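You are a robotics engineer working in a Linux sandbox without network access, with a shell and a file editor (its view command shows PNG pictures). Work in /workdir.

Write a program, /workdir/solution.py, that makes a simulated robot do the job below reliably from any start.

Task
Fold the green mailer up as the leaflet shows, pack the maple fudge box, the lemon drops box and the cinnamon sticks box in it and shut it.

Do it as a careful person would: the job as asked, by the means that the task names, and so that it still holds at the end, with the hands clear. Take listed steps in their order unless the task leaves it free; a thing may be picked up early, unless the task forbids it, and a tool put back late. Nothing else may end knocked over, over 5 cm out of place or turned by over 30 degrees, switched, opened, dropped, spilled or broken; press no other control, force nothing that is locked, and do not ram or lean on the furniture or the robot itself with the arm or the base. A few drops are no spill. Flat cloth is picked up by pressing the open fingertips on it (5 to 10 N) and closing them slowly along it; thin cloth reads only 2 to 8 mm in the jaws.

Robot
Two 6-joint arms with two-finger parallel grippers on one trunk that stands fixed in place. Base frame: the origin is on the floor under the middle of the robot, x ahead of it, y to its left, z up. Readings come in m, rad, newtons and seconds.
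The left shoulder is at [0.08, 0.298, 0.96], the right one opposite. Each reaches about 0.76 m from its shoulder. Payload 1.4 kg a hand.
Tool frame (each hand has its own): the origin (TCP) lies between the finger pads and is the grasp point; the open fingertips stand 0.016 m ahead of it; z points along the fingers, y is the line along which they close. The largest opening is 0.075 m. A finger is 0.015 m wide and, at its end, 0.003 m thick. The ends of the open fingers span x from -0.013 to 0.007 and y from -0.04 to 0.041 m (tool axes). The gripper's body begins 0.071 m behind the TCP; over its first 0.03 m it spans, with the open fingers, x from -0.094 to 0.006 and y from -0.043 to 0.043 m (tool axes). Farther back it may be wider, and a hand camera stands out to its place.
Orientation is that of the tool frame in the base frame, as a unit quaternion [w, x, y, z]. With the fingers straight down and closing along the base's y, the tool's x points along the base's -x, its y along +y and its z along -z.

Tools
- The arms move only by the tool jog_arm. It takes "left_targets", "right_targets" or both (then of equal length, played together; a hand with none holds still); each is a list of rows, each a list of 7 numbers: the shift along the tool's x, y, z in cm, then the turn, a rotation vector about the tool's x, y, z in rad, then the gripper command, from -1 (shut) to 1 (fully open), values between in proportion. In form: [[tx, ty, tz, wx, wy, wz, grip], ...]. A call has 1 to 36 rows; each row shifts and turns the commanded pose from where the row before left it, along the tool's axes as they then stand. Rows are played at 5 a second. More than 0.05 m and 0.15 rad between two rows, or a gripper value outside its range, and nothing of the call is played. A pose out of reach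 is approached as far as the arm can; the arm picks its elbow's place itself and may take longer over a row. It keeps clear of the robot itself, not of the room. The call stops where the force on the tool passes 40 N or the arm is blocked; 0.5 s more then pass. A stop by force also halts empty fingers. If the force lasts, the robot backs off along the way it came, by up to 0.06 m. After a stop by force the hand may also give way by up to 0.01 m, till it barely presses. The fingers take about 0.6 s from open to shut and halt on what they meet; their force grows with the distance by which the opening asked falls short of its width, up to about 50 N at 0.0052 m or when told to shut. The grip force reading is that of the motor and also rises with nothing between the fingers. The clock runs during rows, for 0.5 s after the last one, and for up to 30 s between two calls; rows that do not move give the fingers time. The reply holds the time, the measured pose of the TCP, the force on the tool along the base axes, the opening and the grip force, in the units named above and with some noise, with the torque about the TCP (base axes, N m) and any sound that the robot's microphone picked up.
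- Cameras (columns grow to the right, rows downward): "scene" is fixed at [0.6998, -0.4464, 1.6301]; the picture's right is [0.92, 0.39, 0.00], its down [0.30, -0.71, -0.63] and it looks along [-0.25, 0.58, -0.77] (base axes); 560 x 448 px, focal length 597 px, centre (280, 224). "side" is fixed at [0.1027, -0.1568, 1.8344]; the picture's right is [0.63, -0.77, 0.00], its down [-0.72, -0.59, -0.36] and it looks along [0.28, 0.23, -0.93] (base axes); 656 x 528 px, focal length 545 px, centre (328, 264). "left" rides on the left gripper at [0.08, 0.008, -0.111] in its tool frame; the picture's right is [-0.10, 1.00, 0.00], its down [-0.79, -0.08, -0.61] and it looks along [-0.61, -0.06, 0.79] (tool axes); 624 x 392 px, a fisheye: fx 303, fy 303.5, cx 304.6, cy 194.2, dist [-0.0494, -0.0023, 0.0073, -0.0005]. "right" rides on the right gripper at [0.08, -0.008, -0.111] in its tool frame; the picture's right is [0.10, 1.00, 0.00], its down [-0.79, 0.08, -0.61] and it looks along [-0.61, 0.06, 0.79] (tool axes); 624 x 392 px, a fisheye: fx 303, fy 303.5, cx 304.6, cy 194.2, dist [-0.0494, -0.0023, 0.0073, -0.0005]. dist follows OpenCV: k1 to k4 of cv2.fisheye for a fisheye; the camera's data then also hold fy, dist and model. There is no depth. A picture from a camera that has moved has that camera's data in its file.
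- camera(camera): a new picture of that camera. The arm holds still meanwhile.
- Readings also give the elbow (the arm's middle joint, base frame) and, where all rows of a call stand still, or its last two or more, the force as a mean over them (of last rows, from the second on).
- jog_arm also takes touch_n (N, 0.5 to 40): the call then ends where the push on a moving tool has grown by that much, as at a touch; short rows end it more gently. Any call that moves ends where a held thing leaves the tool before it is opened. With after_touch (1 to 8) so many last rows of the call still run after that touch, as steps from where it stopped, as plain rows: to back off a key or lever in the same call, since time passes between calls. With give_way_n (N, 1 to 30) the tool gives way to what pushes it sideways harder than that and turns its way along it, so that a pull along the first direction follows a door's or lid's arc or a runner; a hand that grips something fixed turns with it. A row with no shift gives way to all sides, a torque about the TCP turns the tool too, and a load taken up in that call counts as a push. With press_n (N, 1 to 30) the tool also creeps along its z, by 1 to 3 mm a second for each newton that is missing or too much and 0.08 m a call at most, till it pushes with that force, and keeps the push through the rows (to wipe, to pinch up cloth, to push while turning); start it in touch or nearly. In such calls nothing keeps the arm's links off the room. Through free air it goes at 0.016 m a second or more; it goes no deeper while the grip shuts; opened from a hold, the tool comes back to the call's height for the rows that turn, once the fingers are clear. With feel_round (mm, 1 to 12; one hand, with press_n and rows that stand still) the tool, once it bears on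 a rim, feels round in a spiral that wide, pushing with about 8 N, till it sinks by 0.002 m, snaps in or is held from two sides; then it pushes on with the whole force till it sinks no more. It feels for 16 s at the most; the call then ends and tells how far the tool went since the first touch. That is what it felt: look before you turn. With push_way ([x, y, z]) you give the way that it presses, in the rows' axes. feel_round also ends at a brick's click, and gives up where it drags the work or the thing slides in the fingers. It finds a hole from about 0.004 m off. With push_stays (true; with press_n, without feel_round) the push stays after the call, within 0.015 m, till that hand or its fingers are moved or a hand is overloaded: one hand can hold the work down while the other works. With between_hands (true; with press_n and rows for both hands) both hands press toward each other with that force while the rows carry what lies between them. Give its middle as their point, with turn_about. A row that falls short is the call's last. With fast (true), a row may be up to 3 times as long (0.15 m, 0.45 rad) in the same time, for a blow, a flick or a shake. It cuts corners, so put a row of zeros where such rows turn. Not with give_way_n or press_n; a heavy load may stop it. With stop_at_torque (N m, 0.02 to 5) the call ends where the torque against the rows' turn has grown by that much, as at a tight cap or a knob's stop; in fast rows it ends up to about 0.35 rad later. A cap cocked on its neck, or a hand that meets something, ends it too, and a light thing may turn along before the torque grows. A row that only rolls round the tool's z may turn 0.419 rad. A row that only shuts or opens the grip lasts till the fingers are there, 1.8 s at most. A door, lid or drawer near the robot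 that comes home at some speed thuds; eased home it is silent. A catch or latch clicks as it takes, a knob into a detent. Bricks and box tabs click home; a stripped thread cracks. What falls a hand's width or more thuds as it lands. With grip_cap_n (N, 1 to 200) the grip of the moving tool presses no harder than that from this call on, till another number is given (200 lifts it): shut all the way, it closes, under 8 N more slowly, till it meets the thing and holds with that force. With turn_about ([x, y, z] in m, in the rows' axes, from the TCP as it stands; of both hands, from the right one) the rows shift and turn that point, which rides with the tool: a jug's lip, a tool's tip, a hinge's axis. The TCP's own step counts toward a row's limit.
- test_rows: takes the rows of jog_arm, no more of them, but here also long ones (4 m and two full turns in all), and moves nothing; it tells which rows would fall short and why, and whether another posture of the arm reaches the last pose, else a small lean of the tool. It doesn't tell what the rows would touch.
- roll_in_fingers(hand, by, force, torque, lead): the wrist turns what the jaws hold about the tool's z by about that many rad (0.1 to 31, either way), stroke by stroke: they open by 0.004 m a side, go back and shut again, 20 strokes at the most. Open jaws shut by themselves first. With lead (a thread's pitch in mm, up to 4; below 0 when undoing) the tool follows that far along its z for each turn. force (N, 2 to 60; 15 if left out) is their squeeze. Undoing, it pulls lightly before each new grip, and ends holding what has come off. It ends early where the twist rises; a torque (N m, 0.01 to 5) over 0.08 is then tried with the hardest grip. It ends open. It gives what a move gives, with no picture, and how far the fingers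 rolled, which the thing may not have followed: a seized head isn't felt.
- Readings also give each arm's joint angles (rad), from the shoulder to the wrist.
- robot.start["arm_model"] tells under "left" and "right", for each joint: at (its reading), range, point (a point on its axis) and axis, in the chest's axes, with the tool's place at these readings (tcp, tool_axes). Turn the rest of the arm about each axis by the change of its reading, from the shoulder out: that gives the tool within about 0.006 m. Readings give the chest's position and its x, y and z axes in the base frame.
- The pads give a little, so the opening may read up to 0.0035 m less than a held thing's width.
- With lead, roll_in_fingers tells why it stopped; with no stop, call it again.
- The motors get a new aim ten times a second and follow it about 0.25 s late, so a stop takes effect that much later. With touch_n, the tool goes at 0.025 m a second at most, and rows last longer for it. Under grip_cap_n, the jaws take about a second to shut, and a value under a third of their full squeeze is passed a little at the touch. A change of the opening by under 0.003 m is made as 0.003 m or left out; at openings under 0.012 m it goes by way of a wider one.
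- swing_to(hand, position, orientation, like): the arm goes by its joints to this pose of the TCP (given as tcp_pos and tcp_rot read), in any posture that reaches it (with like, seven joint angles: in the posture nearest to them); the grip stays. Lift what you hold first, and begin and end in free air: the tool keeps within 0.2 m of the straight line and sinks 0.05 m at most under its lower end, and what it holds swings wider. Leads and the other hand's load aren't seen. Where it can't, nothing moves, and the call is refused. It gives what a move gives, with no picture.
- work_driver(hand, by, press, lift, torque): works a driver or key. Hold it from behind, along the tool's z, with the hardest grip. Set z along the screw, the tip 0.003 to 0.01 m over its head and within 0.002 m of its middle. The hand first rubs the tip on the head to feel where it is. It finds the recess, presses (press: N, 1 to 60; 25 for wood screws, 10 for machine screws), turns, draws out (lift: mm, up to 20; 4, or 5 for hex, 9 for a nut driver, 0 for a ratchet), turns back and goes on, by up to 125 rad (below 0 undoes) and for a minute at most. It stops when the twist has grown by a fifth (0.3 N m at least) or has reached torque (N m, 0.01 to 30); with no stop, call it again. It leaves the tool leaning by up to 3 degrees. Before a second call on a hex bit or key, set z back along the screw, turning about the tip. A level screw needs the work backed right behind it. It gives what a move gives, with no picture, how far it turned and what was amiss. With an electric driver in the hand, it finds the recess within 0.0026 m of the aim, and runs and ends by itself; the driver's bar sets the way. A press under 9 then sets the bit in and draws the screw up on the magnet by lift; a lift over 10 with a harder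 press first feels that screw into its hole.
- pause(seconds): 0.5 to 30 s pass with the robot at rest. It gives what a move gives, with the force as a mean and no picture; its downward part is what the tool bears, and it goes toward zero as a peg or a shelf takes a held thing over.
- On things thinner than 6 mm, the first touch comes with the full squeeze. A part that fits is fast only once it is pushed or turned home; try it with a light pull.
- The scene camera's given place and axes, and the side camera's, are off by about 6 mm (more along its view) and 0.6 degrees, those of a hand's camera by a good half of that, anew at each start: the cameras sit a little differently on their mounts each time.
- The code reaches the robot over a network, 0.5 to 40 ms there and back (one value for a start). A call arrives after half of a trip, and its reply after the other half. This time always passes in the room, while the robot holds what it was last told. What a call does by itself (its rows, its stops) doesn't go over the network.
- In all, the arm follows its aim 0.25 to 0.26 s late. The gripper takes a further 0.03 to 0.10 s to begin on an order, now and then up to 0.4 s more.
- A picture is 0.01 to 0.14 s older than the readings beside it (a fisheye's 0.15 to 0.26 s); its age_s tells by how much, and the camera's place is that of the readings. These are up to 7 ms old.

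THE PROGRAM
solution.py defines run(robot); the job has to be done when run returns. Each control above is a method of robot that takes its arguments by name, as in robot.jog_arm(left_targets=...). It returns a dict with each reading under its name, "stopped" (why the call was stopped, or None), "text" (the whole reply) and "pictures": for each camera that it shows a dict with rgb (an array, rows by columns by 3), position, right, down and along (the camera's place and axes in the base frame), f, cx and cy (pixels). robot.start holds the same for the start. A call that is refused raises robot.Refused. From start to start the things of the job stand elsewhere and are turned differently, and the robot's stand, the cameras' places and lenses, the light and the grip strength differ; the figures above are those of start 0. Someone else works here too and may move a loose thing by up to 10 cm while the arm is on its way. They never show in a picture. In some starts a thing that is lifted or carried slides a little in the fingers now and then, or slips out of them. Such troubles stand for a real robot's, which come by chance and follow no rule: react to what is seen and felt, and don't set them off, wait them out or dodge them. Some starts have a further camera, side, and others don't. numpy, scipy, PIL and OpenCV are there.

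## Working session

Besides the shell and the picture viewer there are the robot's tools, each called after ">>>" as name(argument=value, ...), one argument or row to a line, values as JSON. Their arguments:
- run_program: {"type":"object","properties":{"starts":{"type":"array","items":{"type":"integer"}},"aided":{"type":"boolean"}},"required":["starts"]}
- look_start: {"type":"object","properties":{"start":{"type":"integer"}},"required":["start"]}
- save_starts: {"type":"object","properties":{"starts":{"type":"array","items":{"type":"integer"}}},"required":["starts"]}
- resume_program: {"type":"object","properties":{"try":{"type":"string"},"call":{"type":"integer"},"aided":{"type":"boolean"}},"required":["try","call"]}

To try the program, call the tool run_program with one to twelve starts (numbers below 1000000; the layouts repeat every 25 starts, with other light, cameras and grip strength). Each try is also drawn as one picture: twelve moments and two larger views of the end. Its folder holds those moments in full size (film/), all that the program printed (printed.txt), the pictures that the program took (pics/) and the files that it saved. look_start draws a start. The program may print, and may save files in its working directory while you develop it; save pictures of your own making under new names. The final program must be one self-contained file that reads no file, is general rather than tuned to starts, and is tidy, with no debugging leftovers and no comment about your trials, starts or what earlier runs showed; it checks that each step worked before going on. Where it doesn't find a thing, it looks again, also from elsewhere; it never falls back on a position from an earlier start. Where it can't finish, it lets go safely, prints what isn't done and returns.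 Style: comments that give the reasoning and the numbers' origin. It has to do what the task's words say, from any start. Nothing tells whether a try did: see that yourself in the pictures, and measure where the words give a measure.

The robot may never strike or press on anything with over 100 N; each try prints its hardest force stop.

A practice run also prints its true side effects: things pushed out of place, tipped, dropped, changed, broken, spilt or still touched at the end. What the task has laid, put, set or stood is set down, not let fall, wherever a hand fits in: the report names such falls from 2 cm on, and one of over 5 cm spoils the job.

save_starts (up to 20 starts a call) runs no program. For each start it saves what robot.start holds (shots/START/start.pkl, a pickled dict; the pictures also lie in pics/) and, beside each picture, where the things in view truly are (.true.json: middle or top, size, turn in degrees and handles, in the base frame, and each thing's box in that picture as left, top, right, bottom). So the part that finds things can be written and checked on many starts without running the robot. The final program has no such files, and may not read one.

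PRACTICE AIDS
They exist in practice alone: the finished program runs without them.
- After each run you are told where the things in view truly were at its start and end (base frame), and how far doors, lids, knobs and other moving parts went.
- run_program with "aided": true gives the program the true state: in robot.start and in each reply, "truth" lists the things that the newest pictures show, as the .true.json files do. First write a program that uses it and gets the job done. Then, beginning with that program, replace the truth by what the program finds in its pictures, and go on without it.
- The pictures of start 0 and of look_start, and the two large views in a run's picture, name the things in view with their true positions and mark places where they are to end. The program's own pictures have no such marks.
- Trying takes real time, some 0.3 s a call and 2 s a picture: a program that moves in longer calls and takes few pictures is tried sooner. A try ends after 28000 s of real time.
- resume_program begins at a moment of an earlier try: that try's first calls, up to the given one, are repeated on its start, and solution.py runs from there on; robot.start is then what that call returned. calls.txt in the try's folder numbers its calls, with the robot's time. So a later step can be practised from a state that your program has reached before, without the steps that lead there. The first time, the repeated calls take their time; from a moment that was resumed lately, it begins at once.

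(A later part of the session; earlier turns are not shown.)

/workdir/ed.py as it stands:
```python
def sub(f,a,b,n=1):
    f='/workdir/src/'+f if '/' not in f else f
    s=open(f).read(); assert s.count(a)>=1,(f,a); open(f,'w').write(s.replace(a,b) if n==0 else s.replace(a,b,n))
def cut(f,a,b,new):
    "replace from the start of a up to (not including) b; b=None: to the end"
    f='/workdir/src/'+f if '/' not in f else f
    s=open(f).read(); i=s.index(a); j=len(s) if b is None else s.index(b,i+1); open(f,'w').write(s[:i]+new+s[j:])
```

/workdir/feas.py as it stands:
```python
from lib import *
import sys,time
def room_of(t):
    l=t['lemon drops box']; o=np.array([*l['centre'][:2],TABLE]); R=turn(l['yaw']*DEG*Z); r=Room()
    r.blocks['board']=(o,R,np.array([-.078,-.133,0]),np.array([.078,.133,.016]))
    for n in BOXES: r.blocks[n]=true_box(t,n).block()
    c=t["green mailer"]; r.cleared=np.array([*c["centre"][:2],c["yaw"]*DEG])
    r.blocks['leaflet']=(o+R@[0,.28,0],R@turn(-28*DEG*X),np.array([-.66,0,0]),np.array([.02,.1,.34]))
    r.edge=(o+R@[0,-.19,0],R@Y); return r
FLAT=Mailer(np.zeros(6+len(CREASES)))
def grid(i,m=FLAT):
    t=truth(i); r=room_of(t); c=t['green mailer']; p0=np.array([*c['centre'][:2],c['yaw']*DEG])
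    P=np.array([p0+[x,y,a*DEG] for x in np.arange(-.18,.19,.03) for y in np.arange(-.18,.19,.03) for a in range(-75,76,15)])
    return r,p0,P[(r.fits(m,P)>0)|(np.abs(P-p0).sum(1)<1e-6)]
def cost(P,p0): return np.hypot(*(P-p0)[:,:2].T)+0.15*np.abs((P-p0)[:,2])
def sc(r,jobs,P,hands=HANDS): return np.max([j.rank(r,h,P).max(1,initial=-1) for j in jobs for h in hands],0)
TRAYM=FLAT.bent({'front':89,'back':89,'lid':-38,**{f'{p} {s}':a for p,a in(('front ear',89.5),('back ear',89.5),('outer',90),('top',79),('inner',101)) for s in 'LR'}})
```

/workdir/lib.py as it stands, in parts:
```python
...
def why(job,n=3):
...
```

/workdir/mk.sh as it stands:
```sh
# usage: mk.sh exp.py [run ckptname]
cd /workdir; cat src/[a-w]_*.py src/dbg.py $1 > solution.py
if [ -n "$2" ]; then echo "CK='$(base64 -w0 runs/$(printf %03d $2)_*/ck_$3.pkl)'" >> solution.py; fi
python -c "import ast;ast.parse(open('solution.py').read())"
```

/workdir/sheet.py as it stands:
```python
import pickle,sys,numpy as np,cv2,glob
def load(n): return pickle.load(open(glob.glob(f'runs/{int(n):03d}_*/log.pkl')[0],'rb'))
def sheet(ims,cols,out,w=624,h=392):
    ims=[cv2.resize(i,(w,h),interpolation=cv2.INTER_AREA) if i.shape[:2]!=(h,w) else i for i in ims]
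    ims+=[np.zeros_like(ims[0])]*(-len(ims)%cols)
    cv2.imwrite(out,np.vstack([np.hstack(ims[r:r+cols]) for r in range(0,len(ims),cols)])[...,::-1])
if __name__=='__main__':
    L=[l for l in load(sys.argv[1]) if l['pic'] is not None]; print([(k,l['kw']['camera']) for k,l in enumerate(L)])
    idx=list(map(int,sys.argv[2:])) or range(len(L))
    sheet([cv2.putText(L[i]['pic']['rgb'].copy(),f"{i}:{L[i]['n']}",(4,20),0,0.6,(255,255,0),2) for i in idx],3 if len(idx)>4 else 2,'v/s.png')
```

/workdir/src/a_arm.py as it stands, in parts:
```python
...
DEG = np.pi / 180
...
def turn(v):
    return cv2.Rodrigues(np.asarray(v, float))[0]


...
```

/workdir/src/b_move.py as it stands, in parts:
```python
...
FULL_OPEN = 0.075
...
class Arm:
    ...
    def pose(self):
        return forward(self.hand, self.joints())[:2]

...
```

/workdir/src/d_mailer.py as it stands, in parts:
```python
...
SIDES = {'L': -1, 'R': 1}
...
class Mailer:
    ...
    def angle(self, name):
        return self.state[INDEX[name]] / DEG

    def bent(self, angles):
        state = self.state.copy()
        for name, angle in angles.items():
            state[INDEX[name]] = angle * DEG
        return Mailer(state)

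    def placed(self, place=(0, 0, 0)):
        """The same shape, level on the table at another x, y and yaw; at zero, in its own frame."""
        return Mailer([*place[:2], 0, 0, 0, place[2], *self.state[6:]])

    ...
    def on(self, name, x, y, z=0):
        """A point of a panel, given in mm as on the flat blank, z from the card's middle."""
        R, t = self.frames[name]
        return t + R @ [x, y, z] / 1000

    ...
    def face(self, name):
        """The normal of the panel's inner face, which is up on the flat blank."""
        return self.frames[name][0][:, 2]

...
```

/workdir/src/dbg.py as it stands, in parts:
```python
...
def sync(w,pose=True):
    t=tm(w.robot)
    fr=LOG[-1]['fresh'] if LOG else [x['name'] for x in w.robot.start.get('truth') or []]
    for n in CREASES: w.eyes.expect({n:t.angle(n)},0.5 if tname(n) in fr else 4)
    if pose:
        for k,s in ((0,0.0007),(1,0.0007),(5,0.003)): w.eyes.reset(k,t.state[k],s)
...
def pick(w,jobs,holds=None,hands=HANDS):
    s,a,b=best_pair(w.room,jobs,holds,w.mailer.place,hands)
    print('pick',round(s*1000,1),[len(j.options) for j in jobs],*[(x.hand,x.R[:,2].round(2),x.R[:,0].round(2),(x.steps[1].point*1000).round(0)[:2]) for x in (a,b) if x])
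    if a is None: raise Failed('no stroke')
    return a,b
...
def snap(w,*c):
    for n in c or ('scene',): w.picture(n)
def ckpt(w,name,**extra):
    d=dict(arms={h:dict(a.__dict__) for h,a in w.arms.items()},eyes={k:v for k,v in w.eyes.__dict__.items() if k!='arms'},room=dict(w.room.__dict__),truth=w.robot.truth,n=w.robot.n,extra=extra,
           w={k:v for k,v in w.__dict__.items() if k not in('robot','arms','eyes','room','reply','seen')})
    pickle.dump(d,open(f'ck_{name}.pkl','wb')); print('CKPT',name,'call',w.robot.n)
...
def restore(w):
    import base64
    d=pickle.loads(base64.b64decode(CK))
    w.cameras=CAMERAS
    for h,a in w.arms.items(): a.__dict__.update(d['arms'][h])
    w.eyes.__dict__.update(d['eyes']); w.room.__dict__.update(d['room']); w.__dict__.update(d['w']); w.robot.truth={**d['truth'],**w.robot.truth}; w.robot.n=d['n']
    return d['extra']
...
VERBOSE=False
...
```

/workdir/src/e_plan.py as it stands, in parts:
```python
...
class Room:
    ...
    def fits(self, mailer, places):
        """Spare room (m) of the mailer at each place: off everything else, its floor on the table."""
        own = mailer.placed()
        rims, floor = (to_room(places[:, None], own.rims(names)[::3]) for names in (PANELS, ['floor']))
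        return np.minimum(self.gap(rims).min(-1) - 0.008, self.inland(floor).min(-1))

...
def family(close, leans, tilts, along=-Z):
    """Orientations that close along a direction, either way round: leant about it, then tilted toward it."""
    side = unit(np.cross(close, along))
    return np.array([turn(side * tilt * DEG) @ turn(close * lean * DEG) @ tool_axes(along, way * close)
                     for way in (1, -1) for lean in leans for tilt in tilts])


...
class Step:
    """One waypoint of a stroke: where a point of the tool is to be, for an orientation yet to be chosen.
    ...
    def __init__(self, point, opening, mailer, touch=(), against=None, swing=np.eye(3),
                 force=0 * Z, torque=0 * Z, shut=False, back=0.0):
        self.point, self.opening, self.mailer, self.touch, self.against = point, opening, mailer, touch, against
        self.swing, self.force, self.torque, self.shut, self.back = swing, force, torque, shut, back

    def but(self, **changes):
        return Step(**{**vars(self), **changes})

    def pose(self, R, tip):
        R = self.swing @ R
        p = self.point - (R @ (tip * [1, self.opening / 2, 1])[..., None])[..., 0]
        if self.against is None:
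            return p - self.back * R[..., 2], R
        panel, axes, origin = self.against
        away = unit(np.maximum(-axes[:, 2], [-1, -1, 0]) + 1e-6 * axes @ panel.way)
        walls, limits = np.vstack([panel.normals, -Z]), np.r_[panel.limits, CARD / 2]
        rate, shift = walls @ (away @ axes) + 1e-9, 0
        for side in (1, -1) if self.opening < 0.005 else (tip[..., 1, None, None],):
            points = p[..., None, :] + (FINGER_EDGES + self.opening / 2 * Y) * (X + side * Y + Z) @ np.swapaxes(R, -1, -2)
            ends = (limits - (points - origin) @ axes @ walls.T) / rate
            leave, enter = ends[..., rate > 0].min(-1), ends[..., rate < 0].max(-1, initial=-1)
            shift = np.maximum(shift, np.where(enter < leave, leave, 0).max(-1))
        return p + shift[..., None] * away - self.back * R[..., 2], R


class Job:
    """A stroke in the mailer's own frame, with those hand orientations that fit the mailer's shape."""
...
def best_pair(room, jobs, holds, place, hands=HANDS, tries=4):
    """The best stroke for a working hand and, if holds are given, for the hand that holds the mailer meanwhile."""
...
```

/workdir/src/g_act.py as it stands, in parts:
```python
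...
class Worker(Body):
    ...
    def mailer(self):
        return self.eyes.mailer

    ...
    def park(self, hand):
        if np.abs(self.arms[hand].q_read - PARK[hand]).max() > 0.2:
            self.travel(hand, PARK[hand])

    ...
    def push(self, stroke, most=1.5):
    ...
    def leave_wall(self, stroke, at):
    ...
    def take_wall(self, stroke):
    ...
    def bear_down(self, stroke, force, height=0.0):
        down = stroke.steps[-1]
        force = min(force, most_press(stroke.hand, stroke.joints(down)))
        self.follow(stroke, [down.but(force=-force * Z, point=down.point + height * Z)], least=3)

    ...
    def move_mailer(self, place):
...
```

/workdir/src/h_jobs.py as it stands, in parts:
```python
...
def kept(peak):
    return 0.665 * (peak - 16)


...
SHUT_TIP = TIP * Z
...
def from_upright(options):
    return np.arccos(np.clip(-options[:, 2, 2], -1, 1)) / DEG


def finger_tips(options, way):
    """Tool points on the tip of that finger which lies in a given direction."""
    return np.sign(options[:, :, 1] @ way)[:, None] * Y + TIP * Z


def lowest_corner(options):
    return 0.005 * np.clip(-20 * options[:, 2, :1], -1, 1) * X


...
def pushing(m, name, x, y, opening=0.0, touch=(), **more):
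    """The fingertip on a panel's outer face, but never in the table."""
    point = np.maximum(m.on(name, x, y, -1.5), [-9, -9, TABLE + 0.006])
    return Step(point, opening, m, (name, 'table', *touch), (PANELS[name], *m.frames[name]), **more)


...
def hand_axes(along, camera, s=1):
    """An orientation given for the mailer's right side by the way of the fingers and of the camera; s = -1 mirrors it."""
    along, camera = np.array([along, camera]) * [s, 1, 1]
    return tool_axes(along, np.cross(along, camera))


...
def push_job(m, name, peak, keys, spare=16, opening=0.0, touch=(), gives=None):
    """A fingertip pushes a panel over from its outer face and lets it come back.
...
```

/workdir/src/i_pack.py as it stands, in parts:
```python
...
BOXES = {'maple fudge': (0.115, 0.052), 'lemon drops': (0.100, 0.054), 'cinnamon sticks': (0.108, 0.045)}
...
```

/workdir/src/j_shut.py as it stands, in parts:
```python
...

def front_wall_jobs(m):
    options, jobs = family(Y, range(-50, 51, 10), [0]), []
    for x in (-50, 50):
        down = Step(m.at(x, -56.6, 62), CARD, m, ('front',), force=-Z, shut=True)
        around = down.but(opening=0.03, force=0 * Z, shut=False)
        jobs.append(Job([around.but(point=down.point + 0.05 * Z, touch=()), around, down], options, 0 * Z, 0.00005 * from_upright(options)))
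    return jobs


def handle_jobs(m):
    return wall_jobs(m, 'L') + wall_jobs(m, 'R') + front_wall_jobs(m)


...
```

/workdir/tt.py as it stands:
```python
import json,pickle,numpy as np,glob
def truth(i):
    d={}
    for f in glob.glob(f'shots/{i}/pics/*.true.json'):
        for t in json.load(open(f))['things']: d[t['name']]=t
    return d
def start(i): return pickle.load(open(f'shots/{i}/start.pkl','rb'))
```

View /workdir/v/leaf.png

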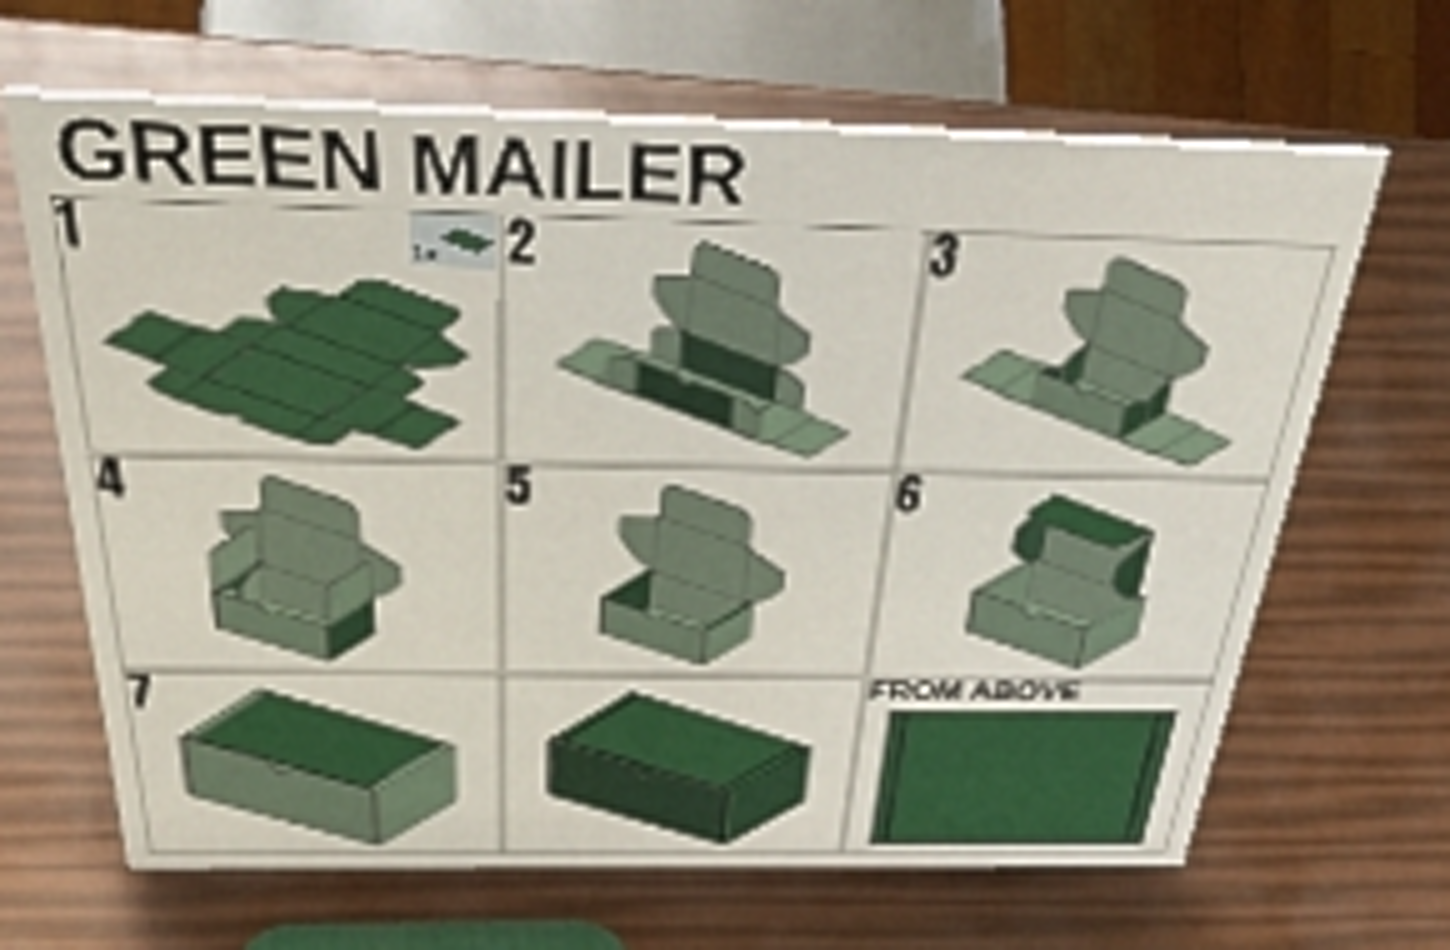

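View /workdir/runs/053_start8/film.png

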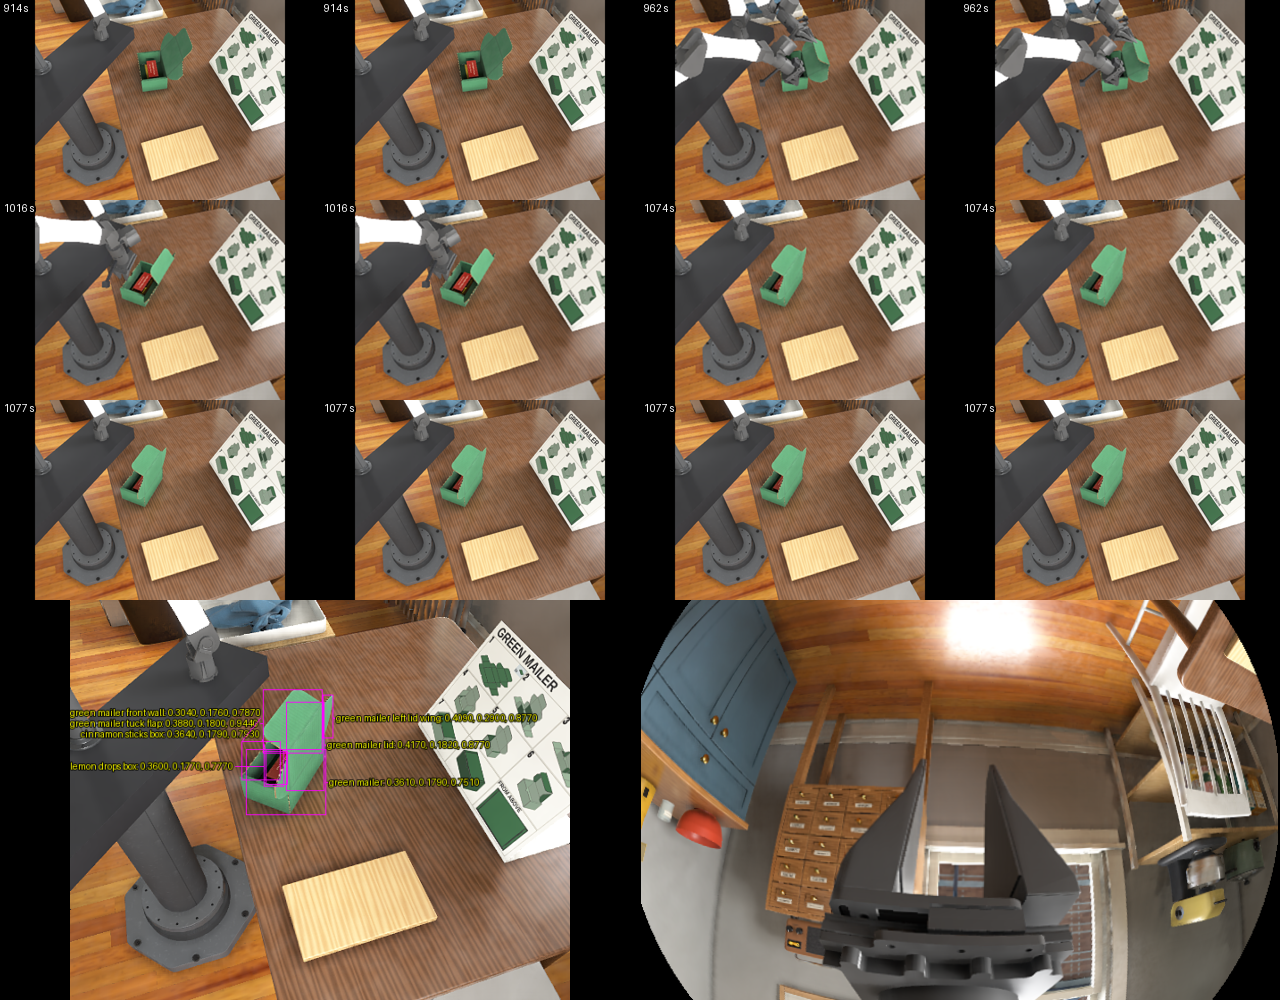

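```bash
cd /workdir && cat ed.py
cat > t2.py <<'E'
from feas import *
i=int(sys.argv[1]); r=room_of(truth(i)); [r.blocks.pop(n) for n in BOXES]
def wing_jobs(m, side, peak):
    s, jobs = SIDES[side], []
    for inward, pitch, camera in itertools.product((40, 58), (32, 50), (Z, Z + X, X, Z - X)):
        along = [-np.sin(inward * DEG), np.cos(inward * DEG), -np.tan(pitch * DEG)]
        keys = [(a, s * (82 + d), 127.4 + r, hand_axes(along, camera, s))
                for a, d, r in ((0, 52, 62), (25, 50, 60), (60, 42, 55), (95, 42, 52), (145, 44, 50))]
        jobs.append(push_job(m, 'wing ' + side, peak, keys, 20, gives=np.array([0, 10, 8, -4, -24]))); jobs[-1].tag=(inward,pitch,tuple(camera.astype(int).tolist()))
    return jobs
MR=TRAYM.bent({'lid':-32,'tuck':69}); ML=TRAYM.bent({'lid':-32,'tuck':69,'wing R':85})
W=[(wing_jobs(MR,'R',142),handle_jobs(MR),['right']),(wing_jobs(ML,'L',142),handle_jobs(ML),['left'])]
print([(j.tag,len(j.options)) for j in W[0][0]]); print([len(j.options) for j in W[1][0]], [len(j.options) for j in W[0][1]],[len(j.options) for j in W[1][1]])
f=lambda v:f'{v*1000:3.0f}' if v>-1 else '  -'
if len(sys.argv)>2:
 for yaw in (-100,-85,-70,-55,-40):
  print('yaw',yaw)
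  for x in (.34,.38,.42):
    row=''
    for y in eval(sys.argv[2]):
        P=np.array([x,y,yaw*DEG])
        if r.fits(MR,P[None])[0]<0: row+='            . |'; continue
        row+=' '.join(''.join(f(best_pair(r,J,h,P,hands,2)[0]) for h in (None,H)) for J,H,hands in W)+' |'
    print(x,row,flush=True)
else:
    why(W[0][0][0]); why(W[0][0][4])
E
time python t2.py 8
```

```text
def sub(f,a,b,n=1):
    f='/workdir/src/'+f if '/' not in f else f
    s=open(f).read(); assert s.count(a)>=1,(f,a); open(f,'w').write(s.replace(a,b) if n==0 else s.replace(a,b,n))
def cut(f,a,b,new):
    "replace from the start of a up to (not including) b; b=None: to the end"
    f='/workdir/src/'+f if '/' not in f else f
    s=open(f).read(); i=s.index(a); j=len(s) if b is None else s.index(b,i+1); open(f,'w').write(s[:i]+new+s[j:])
[((40, 32, (0, 0, 1)), 0), ((40, 32, (1, 0, 1)), 0), ((40, 32, (1, 0, 0)), 0), ((40, 32, (-1, 0, 1)), 3), ((40, 50, (0, 0, 1)), 2), ((40, 50, (1, 0, 1)), 0), ((40, 50, (1, 0, 0)), 1), ((40, 50, (-1, 0, 1)), 11), ((58, 32, (0, 0, 1)), 13), ((58, 32, (1, 0, 1)), 0), ((58, 32, (1, 0, 0)), 11), ((58, 32, (-1, 0, 1)), 17), ((58, 50, (0, 0, 1)), 14), ((58, 50, (1, 0, 1)), 4), ((58, 50, (1, 0, 0)), 13), ((58, 50, (-1, 0, 1)), 21)]
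[0, 0, 0, 3, 2, 0, 1, 11, 13, 0, 11, 17, 14, 4, 13, 21] [4, 5, 4, 4, 5, 4, 12, 12] [4, 5, 4, 0, 2, 1, 12, 12]
best per step [11 -3 16 15 16 15 15 14 14 14 14 14 14 19 45]
 z [0.14 -0.17 0.98] x [0.98 -0.14 -0.17] [11 -3 16 15 16 15 14 14 14 13 1 14 14 15 45]
    {'wing R': -3} table 54 62
 z [-0.16 -0.16 0.98] x [0.99 -0.01 0.16] [9 -5 10 14 14 14 14 14 14 14 14 14 14 15 40]
    {'wing R': -5} table 86 100
 z [0.16 -0.16 0.98] x [0.99 0.01 -0.16] [9 -5 15 15 15 15 14 14 14 3 -3 11 14 15 45]
    {'wing R': -5} table 52 61
best per step [29 3 11 15 16 17 16 14 14 14 14 14 14 19 40]
 z [-0.17 -0.14 0.98] x [0.98 -0.17 0.14] [18 3 10 12 15 16 14 14 14 14 14 14 14 17 34]
    {'wing R': 3} table 111 141
 z [-0.16 -0.16 0.98] x [0.99 -0.01 0.16] [27 1 10 12 14 16 14 14 14 14 14 14 14 17 35]
    {'wing R': 4} table 111 138
 z [0 -0.16 0.99] x [1 0 0] [14 -1 11 13 15 15 14 14 14 14 14 14 14 16 38]
    {'wing R': 0} table 103 118
real	0m6.304s
user	0m6.008s
sys	0m0.171s
```

```bash
cd /workdir && python - <<'E'
from ed import *
sub('e_plan.py',"force=0 * Z, torque=0 * Z, shut=False, back=0.0):","force=0 * Z, torque=0 * Z, shut=False, back=0.0, aside=0 * Z):")
sub('e_plan.py',"self.swing, self.force, self.torque, self.shut, self.back = swing, force, torque, shut, back","self.swing, self.force, self.torque, self.shut, self.back, self.aside = swing, force, torque, shut, back, aside")
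sub('e_plan.py',"return p - self.back * R[..., 2], R","return p - self.back * R[..., 2] + self.aside, R")
sub('e_plan.py',"return p + shift[..., None] * away - self.back * R[..., 2], R","return p + shift[..., None] * away - self.back * R[..., 2] + self.aside, R")
cut('j_shut.py','def wing_jobs','def front_wall_jobs','''def wing_jobs(m, side, peak):
    """The side of a finger ploughs a wing in by its edge, then the fingertip folds it on. The lid gives way to and fro meanwhile."""
    s, name, lid = SIDES[side], 'wing ' + side, m.angle('lid')
    options = np.array([hand_axes([-np.sin(inward * DEG), np.cos(inward * DEG), -np.tan(pitch * DEG)], Z + roll * X, s)
                        for inward in (40, 50, 60) for pitch in (30, 40, 50, 60) for roll in (-1.5, -0.7, 0, 0.7, 3)])

    def at(a, gives=None):
        out, up, yields = (np.interp(a, (0, 25, 60, 95, 145), values) for values in ((52, 50, 42, 42, 44), (62, 60, 55, 52, 50), (0, 10, 8, -4, -24)))
        return pushing(m.bent({name: a, 'lid': lid + (yields if gives is None else gives)}), name, s * (82 + out), 127.4 + up)
    now, rest = m.angle(name), kept(peak)
    arc = [at(a) for a in np.linspace(now, peak, 2 + int((peak - now) / 20))]
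    start, end = arc[0].but(aside=s * 0.018 * X, touch=()), at(rest, -4).but(aside=s * 0.018 * X, touch=())
    steps = [start.but(back=0.045), start, *arc, at((peak + rest) / 2, -12), at(rest, -4), end, end.but(back=0.045)]
    return [Job(steps, options, SHUT_TIP, 0.0, tip_first=arc[-1:])]


''')
E
cat > t2.py <<'E'
from feas import *
i=int(sys.argv[1]); r=room_of(truth(i)); [r.blocks.pop(n) for n in BOXES]
MR=TRAYM.bent({'lid':-32,'tuck':69}); ML=TRAYM.bent({'lid':-32,'tuck':69,'wing R':85})
W=[(wing_jobs(MR,'R',142),handle_jobs(MR),['right']),(wing_jobs(ML,'L',142),handle_jobs(ML),['left'])]
print([len(j.options) for j in W[1][0]], [len(j.options) for j in W[0][1]],[len(j.options) for j in W[1][1]], W[0][0][0].kept, W[0][0][0].cost*1000, W[0][0][0].spare*1000)
f=lambda v:f'{v*1000:3.0f}' if v>-1 else '  -'
if len(sys.argv)>2:
 for yaw in (-100,-85,-70,-55,-40):
  print('yaw',yaw)
  for x in (.34,.38,.42):
    row=''
    for y in eval(sys.argv[2]):
        P=np.array([x,y,yaw*DEG])
        if r.fits(MR,P[None])[0]<0: row+='            . |'; continue
        row+=' '.join(''.join(f(best_pair(r,J,h,P,hands,6)[0]) for h in (None,H)) for J,H,hands in W)+' |'
    print(x,row,flush=True)
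else:
    why(W[0][0][0])
E
time python t2.py 8 '(.05,.1,.15,.2,.25,.3)'
```

```text
[52] [4, 5, 4, 4, 5, 4, 12, 12] [4, 5, 4, 0, 2, 1, 12, 12] [ 0  1  2  5  6  7 10 11 12 14 15 16 17 18 20 21 22 23 25 26 27 29 30 31 32 33 34 35 36 37 38 39 40 41 42 43 44 45 46 47 48 49 50 51 52 53 54 55 56 57 58 59] [0.409 0.5539 0.7259 0.4973 0.4058 0.3006 0.7554 0.7669 0.6661 0.6518 1.149 1.088 1.166 0.7286 0.4966 0.5322 0.5362 0.5405 0.1265 0.09866 0.1033 0.1608 0.5449 0.5231 0.5519 0.2807 0.4614 1.085 1.076
 1.058 0.4914 0.8972 0.5221 0.5261 0.5625 0.5012 0.5725 0.1907 0.1743 0.1302 0.205 0.2503 0.5084 0.537 0.5722 0.5535 0.3363 1.055 1.079 1.078 0.5719 0.8372] [12 11.84 3.709 11.52 9.074 9.19 8.428 7.734 6.822 0.5019 6.098 6.119 6.886 5.446 11.86 12 3.504 12 12 9.844 10.79 12 9.898 7.697 8.56 11.88 7.705 7.397 6.296 6.138 5.294 4.3 11.06 10.79 12 12 12 12
 11.17 10.13 12 7.82 10.76 9.185 8.986 12 5.402 8.384 7.153 7.338 6.392 5.293]
yaw -100
0.34             . |            . |            . | 12 11  12 11 | 12 11  12 10 | 12 11  11 10 |
0.38             . |            . | 12 10  12 11 | 12 11  12 11 | 12 11  12 10 | 12 11   9  9 |
0.42             . | 12 10  12 11 | 12 10  12 11 | 12 11  12 10 | 12 11   8  8 | 12 11   6  6 |
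yaw -85
0.34             . |            . | 12 10  12 11 | 12 10  12 11 | 12 10  12 11 | 12 10  12 10 |
0.38             . |            . | 12 10  12 11 | 12 10  12 11 | 12 10  12 10 | 12 11  11 10 |
0.42             . | 12 10  12 10 | 12 10  12 11 | 12 10  12 11 | 12 10  11 10 | 11 11   6  5 |
yaw -70
0.34             . |            . | 12 10  12  6 | 12 10  12 11 | 12 10  12 10 | 11 10  12 10 |
0.38             . | 12  9  12  8 | 12  9  12  8 | 12 10  12 11 | 11 10  12 10 |  -  -  12  5 |
0.42  12 11  12  9 | 12 10  12  9 | 12  9  12  8 |  5  5  12 10 |  -  -  12 10 |  -  -  12  - |
yaw -55
0.34             . |            . | 12  5   8  8 |  0  -   8  6 |  -  -  12 10 |  -  -  12  5 |
0.38             . | 12 10  12  8 |  8  8  12  8 |  -  -  12  8 |  -  -  10  5 |  -  -  12  3 |
0.42  12 10  12  9 | 10 10  12  8 |  2  2  12  9 |  -  -  12  5 |  -  -  12  3 |  -  -  12  - |
yaw -40
0.34             . | 12  2   6  5 |  -  -   6  5 |  -  -   7  5 |  -  -   7  3 |  -  -   7  3 |
0.38             . |  -  -  12  8 |  -  -  10  3 |  -  -   8  3 |  -  -  10  3 |  -  -  12  3 |
0.42   -  -  12  8 |  -  -  12  3 |  -  -  12  3 |  -  -  12  3 |  -  -  12  3 |  -  -  12  - |
real	0m27.912s
user	0m27.799s
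sys	0m0.200s
```

```bash
cd /workdir && cat > src/e32.py <<'E'
def main(w):
    global VERBOSE; VERBOSE=True
    ex=restore(w); w.move_mailer(np.array([.36,.2,-85*DEG])); sync(w); print(w.mailer.place)
    for sd,hand in (('L','left'),('R','right')):
        m=w.mailer.placed(); S,H=pick(w,wing_jobs(m,sd,142),handle_jobs(m),[hand]); w.park(hand)
        w.take_wall(H); w.bear_down(H,6); sync(w); w.push(S); sync(w); w.leave_wall(H,H.steps[-1]); w.park(hand); w.park(H.hand); snap(w); sync(w); ckpt(w,'wing'+sd)
E
sh mk.sh src/e32.py 52 tuck
```

```text
(no output)
```

>>> resume_program(
  try="052_start8",
  call=692,
  aided=true,
)

```text
start 8: the program ran to its end; ended at 1157 s after 123 calls; force stops 0; side effects: none; picture: runs/054_start8/film.png
truly, at the start (base frame, m): green mailer middle [0.401, 0.186, 0.751], turned -44.0 degrees; maple fudge box middle [0.581, -0.098, 0.774], turned -45.0 degrees; green mailer inside top [0.404, 0.189, 0.753], turned -44.0 degrees; lemon drops box middle [0.643, -0.035, 0.774], turned -45.0 degrees; cinnamon sticks box middle [0.706, 0.027, 0.774], turned -45.0 degrees; green mailer left outer wall middle [0.308, 0.275, 0.751], turned to -0.0 degrees (shut 90.0, open 0.0); green mailer left front ear middle [0.255, 0.2, 0.751], turned to -0.0 degrees (shut 90.0, open 0.0); green mailer left wall top middle [0.279, 0.302, 0.751], turned to 0.0 degrees (shut 90.0, open 0.0); green mailer left inner wall middle [0.252, 0.328, 0.751], turned to 0.0 degrees (shut 90.0, open 0.0); green mailer left back ear middle [0.38, 0.331, 0.751], turned to 0.0 degrees (shut 90.0, open 0.0); green mailer front wall middle [0.338, 0.12, 0.751], turned to 0.0 degrees (shut 90.0, open 0.0); green mailer back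 wall middle [0.465, 0.253, 0.751], turned to -0.0 degrees (shut 90.0, open 0.0); green mailer right front ear middle [0.422, 0.041, 0.751], turned to -0.0 degrees (shut 90.0, open 0.0); green mailer left lid wing middle [0.448, 0.393, 0.751], turned to 0.0 degrees (shut 90.0, open 0.0); green mailer right outer wall middle [0.495, 0.097, 0.751], turned to -0.0 degrees (shut 90.0, open 0.0); green mailer lid middle [0.527, 0.318, 0.751], turned to -0.0 degrees (shut 90.0, open 0.0)
truly, at the end (base frame, m): green mailer middle [0.363, 0.198, 0.751], turned -83.0 degrees; maple fudge box middle [0.363, 0.199, 0.761], turned -84.0 degrees; green mailer inside top [0.367, 0.198, 0.753], turned -83.0 degrees; lemon drops box middle [0.362, 0.196, 0.777], turned -83.0 degrees; cinnamon sticks box middle [0.367, 0.199, 0.793], turned -85.0 degrees; green mailer left lid wing middle [0.421, 0.287, 0.882], turned to 89.0 degrees (shut 90.0, open 0.0); green mailer left wall top middle [0.353, 0.287, 0.823], turned to 78.4 degrees (shut 90.0, open 0.0); green mailer left outer wall middle [0.352, 0.29, 0.787], turned to 89.7 degrees (shut 90.0, open 0.0); green mailer left inner wall middle [0.353, 0.283, 0.789], turned to 100.9 degrees (shut 90.0, open 0.0); green mailer tuck flap middle [0.468, 0.21, 0.938], turned to 68.5 degrees (shut 90.0, open 0.0); green mailer lid middle [0.452, 0.208, 0.867], turned to -36.8 degrees (shut 90.0, open 0.0); green mailer front wall middle [0.307, 0.191, 0.787], turned to 90.0 degrees (shut 90.0, open 0.0)
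truly, parts that move: green mailer left outer wall turns from 90 (shut) to 0 (open) degrees: -0 at the start, -0 to 89.7 on the way, 89.7 at the end; green mailer left front ear turns from 90 (shut) to 0 (open) degrees: -0 at the start, -0 to -0 on the way, -0 at the end; green mailer left wall top turns from 90 (shut) to 0 (open) degrees: 0 at the start, 0 to 78.5 on the way, 78.4 at the end; green mailer left inner wall turns from 90 (shut) to 0 (open) degrees: 0 at the start, 0 to 100.9 on the way, 100.9 at the end; green mailer left back ear turns from 90 (shut) to 0 (open) degrees: 0 at the start, 0 to 0 on the way, 0 at the end; green mailer front wall turns from 90 (shut) to 0 (open) degrees: 0 at the start, 0 to 90.3 on the way, 90 at the end; green mailer back wall turns from 90 (shut) to 0 (open) degrees: -0 at the start, -0 to 91 on the way, 90.1 at the end; green mailer right front ear turns from 90 (shut) to 0 (open) degrees: -0 at the start, -0 to 89.8 on the way, 89.5 at the end
look moved hand by [2.5 0.5 3.3]
700 wall: off [1 1 -1] w 2.4 F [-1 1 0] front=90 back=89 lid=-32 tuck~69 feL~90 beL~90 outerL=90 topL=78 innerL=101 feR=90 beR=90 wingR~-5 outerR=90 topR=80 innerR=99
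[0.36 0.198 -1.49]
pick 11.0 [53] ('left', array([0.59, 0.49, -0.64]), array([0.76, -0.07, 0.64]), array([-134, 91])) ('right', array([0, 0.34, -0.94]), array([0, -0.94, -0.34]), array([90, -25]))
look moved hand by [1 0.7 -0.5]
719 wall: off [-1 -1 1] w 8.9 F [5 -5 0] Ft [-14 9 5]  moved [2 0 0]
look moved hand by [2.9 2.8 4.2]
727 arc0: off [-1 0 0] F [-3 4 -2] Ft [3 -3 0] 
730 arc1: off [-2 3 -1] F [-2 5 -3] Ft [4 -4 1] lid~-20 wingL=11
732 arc2: off [-3 0 1] F [-4 4 -1] Ft [7 -4 0] back=91 lid~-15 wingL=28
734 arc3: off [3 0 2] F [-6 4 -1] Ft [5 -2 -1] lid~-20 wingL=51
735 arc4: off [-4 2 -3] F [-7 3 0] Ft [5 -1 0] wingL=58
736 arc5: off [-1 -1 -4] F [-6 3 -1] Ft [4 -1 0] lid=-26 wingL=86
738 arc6: off [4 -4 -1] F [-5 4 -2] Ft [7 -2 -1] lid=-37 wingL=112
740 arc7: off [2 -1 -2] F [-1 -5 1] Ft [4 -1 1] lid=-42 wingL=132
742 arc8: off [-2 1 -1] F [0 -5 2] Ft [3 -1 2] back=89 lid=-46 wingL=152
750 peak3: off [0 2 2] F [-1 -1 -2] Ft [3 -3 3] wingL=151
753 away: off [-2 3 0] F [0 1 -3] Ft [4 -3 0] lid~-38 wingL=89
CKPT wingL call 759
pick 10.0 [50] ('right', array([-0.66, 0.38, -0.64]), array([0.72, 0.58, -0.4]), array([134, 102])) ('left', array([0.64, 0, -0.77]), array([-0.77, 0, -0.64]), array([-50, -57]))
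look moved hand by [4.1 -2 0.8]
768 wall: off [1 0 -1] w 2.7 F [-1 1 -1] Ft [4 -5 1] 
look moved hand by [-2 4.5 1.6]
779 arc0: off [0 -2 0] F [6 -6 0] Ft [2 -5 2] 
783 arc1: off [0 4 3] F [-3 6 -1] Ft [6 -11 1] 
786 arc2: off [4 4 2] F [-2 6 -1] Ft [4 -8 0] lid~-27 wingR=3
788 arc3: off [13 11 3] rot [1 -1 -3] F [1 7 0] Ft [1 -10 0] wingR=10
790 arc4: off [9 17 12] rot [3 0 -3] F [11 -1 5] Ft [-1 -11 -2] lid~-34 wingR=37 moved [-4 3 3]
792 arc5: off [-22 -23 -1] rot [-3 2 4] F [4 -5 0] Ft [2 -3 0]  moved [-4 3 3]
794 arc6: off [-3 -6 -4] F [5 -6 0] Ft [4 -3 1]  moved [-4 3 3]
796 arc7: off [0 1 -1] F [5 -5 0] Ft [4 -3 1]  moved [-4 3 3]
798 arc8: off [1 1 0] F [7 -5 0] Ft [3 -2 2] lid=-39 moved [-4 3 3]
806 peak3: off [0 -2 -1] F [3 -2 2] Ft [4 -3 1]  moved [-4 3 3]
809 away: off [1 0 5] F [-4 3 0] Ft [8 -12 0]  moved [-4 3 3]
CKPT wingR call 815
```

```bash
cd /workdir && python sheet.py 54 && python - <<'E'
from lib import *
for l in load(54):
    if l['n']>=779 and l['n']<=812: print(l['n'],l['truth'].get('green mailer right lid wing',{}).get('now'),'green mailer right lid wing' in l['fresh'],l['truth']['green mailer lid']['now'],end=' | ')
E
```

```text
[(0, 'left'), (1, 'right'), (2, 'left'), (3, 'scene'), (4, 'left'), (5, 'right'), (6, 'scene')]
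779 -5.0 True -37.3 | 780 -5.0 True -37.1 | 781 -5.0 True -37.1 | 782 -5.0 True -37.1 | 783 -5.0 True -37.1 | 784 -5.0 True -37.1 | 785 -0.0 True -37.1 | 786 2.8 True -37.1 | 787 6.6 True -27.4 | 788 10.5 True -27.4 | 789 17.7 True -27.2 | 790 36.6 True -27.2 | 791 36.7 True -33.4 | 792 36.7 True -33.4 | 793 36.7 True -33.4 | 794 36.7 True -33.4 | 795 36.7 True -33.4 | 796 36.7 True -33.4 | 797 36.7 True -33.7 | 798 36.7 True -38.8 | 799 36.7 True -38.8 | 800 36.7 True -38.8 | 801 36.7 True -38.8 | 802 36.7 True -38.8 | 803 36.7 True -37.9 | 804 36.7 True -37.8 | 805 36.7 True -37.7 | 806 36.7 True -37.7 | 807 36.7 True -37.7 | 808 36.6 True -37.7 | 809 36.6 True -37.7 | 810 36.6 True -38.0 | 811 36.6 True -38.0 | 812 36.6 True -36.8 | 
```

View /workdir/v/s.png

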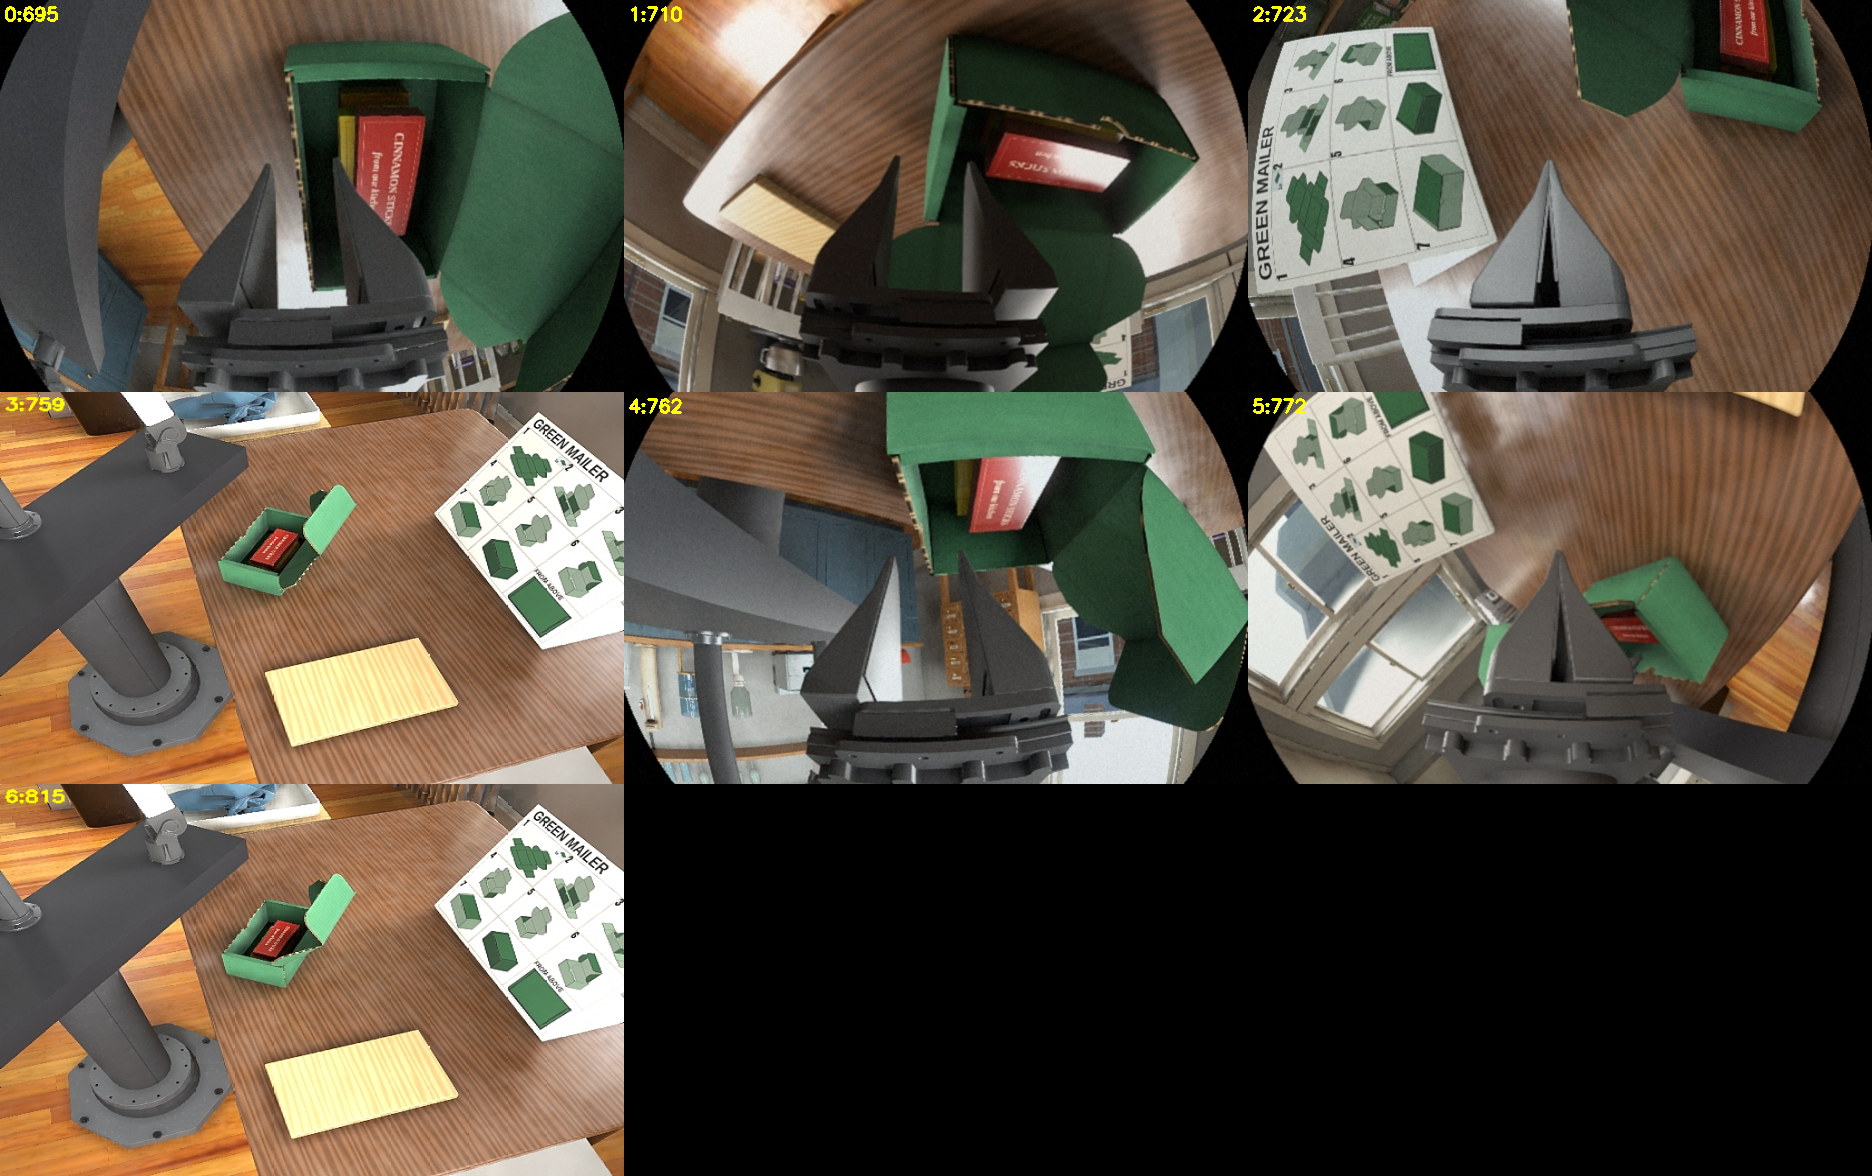

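```bash
cd /workdir
python - <<'E'
from ed import *
sub('j_shut.py',"for inward in (40, 50, 60) for pitch in (30, 40, 50, 60) for roll in (-1.5, -0.7, 0, 0.7, 3)])","for inward in (42, 50, 58, 66) for pitch in (30, 40, 50, 60) for roll in (-3, -1.5, -0.7, 0)])")
sub('j_shut.py',"(0, 10, 8, -4, -24)))","(0, 14, 10, 0, -14)))")
sub('j_shut.py',"at((peak + rest) / 2, -12), at(rest, -4), end, end.but(back=0.045)]\n    return [Job(steps, options, SHUT_TIP, 0.0, tip_first=arc[-1:])]",
"""at((peak + rest) / 2, -8), at(rest, -4), end, end.but(back=0.045)]
    # the steeper the finger's side meets the edge, the farther the fingertip reaches past it, and the likelier it jams
    past = np.linalg.norm(arc[0].pose(options, SHUT_TIP)[0] + options @ SHUT_TIP - arc[0].point, axis=1)
    print((past*1000).round())
    return [Job(steps, options, SHUT_TIP, 0.3 * past, tip_first=arc[-1:])]""")
open('src/j_shut.py','a').write('''

def shut_jobs(m):
    """The front finger of the open hand draws the lid forward by the tuck and folds that in; the rear finger then presses the lid down."""
    options, lid, tuck = family(Y, range(-30, 31, 10), [0]), m.angle('lid'), m.angle('tuck')

    def tucking(lid, tuck, tilt, out):
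        bent, swing = m.bent({'lid': lid, 'tuck': tuck}), turn(tilt * DEG * X)
        point = bent.on('tuck', 0, 237 + out, -1.5)
        across = (bent.on('lid', 0, 200, -1.5) - point) @ bent.face('lid') / min(-1e-3, swing @ Y @ bent.face('lid'))
        return Step(point, min(FULL_OPEN, across) if across > 0 else FULL_OPEN, bent, ('tuck', 'lid', 'front'), swing=swing)

    def pressing(lid, tuck, tilt, out):
        bent, swing = m.bent({'lid': lid, 'tuck': tuck}), turn(tilt * DEG * X)
        return Step(bent.on('lid', 0, 127.4 + out, -1.5) - FULL_OPEN * swing @ Y, FULL_OPEN, bent, ('lid',), swing=swing)
    arc = [tucking(a, *(np.interp(a, (lid, 5, 20, 35, 48, 58, 66), values) for values in (
        (tuck, 88, 98, 112, 120, 118, 108), (5, 8, 10, 12, 15, 18, 20), (42, 42, 42, 42, 42, 40, 32)))) for a in (lid, (lid + 5) / 2, 5, 20, 35, 48, 58, 66)]
    start = tucking(lid, tuck - 18, 5, 42).but(mailer=m, touch=())
    down = [pressing(66, 103, 20, 62), pressing(78, 96, 16, 66), pressing(90, 90, 12, 68)]
    steps = [start.but(back=0.04), start, *arc, *down, down[-1].but(back=0.06)]
    return [Job(steps, options, finger_tips(options, -Y) + lowest_corner(options), 0.00005 * from_upright(options))]
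''')
E
cat > t2.py <<'E'
from feas import *
i=int(sys.argv[1]); r=room_of(truth(i)); [r.blocks.pop(n) for n in BOXES]
MR=TRAYM.bent({'lid':-32,'tuck':69}); ML=TRAYM.bent({'lid':-37,'tuck':69,'wing R':85,'wing L':85})
W=[(wing_jobs(MR,'R',142),handle_jobs(MR),['right']),(shut_jobs(ML),None,['left']),(shut_jobs(ML),None,['right'])]
J=W[1][0][0]; print(J.kept,J.spare*1000,[round(s.opening*1000) for s in J.steps]); why(J,2)
f=lambda v:f'{v*1000:3.0f}' if v>-1 else '  -'
for yaw in (-100,-85,-70,-55,-40):
  print('yaw',yaw)
  for x in (.34,.38,.42):
    row=''
    for y in eval(sys.argv[2]):
        P=np.array([x,y,yaw*DEG])
        if r.fits(MR,P[None])[0]<0: row+='          . |'; continue
        row+=' '.join(f(best_pair(r,J,H,P,hands,6)[0]) for J,H,hands in W)+' |'
    print(x,row,flush=True)
E
time python t2.py 8 '(.05,.1,.15,.2,.25,.3)'
```

```text
[36 40 42 33 40 38 35 28 34 32 31 25 30 29 28 22 30 31 34 31 34 34 31 27 31 30 28 24 28 28 26 22 24 25 27 27 28 30 28 25 28 28 26 24 26 25 24 22 21 21 23 23 24 26 26 23 25 24 24 22 24 24 24 21]
[ 0  1  2  3  4  5  8  9 10 11 12 13] [8.797 8.875 8.96 9.05 9.05 8.769 8.769 9.05 9.05 8.96 8.875 8.797] [45, 45, 55, 46, 44, 44, 44, 46, 48, 46, 75, 75, 75, 75]
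best per step [22 11 13 13 14 14 14 14 14 14 9 14 14 59]
 z [0 0 -1] x [-1 0 0] [22 11 13 13 14 14 14 14 14 14 9 14 14 59]
    {'lid': 0} table 73 155
 z [0 0 -1] x [1 0 0] [22 11 13 13 14 14 14 14 14 14 9 14 14 59]
    {'lid': 0} table 73 155
yaw -100
0.34           . |          . |          . |  -   3   - |  -   2   - |  -   8   - |
0.38           . |          . |  -   -   - |  -   -   - |  -   -   - |  -   -   - |
0.42           . |  -   -   - |  -   -   - |  -   -   - |  -   -   - |  -   -   - |
yaw -85
0.34           . |          . |  -   8   - |  -   9   - |  -   9   - |  -   5   - |
0.38           . |          . |  -   8   - |  -   8   - |  -  -1   - |  -   -   - |
0.42           . |  -   -   - |  -   -   - |  -   -   - |  -   -   - |  -   -   - |
yaw -70
0.34           . |          . | -4   8   - |  -   8   - |  -   8   - |  -   9   - |
0.38           . |  3   8   - |  1   8   - | -8   8   - |  -   8   - |  -   8   - |
0.42   4   7   - |  3   7   - |  3   7   - |  -   7   - |  -   7   - |  -   -   - |
yaw -55
0.34           . |          . |  3   8   - |  3   8   - | -3   8   - |  -   8   - |
0.38           . |  3   8   - |  3   8   - |  1   8   - |  -   8   - |  -   8   - |
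0.42   1   7   - |  1   8   - |  -   8   - |  -   8   - |  -   8   - |  -   7   - |
yaw -40
0.34           . |  -   8   - |  -   8   - |  -   8   - |  -   8   - |  -   8   - |
0.38           . |  -   8   - |  -   8   - |  -   8   - |  -   8   - |  -   8   - |
0.42   -   8   - |  -   8   - |  -   8   - |  -   8   - |  -   8   - |  -   8   - |
real	0m3.983s
user	0m4.054s
sys	0m0.108s
```

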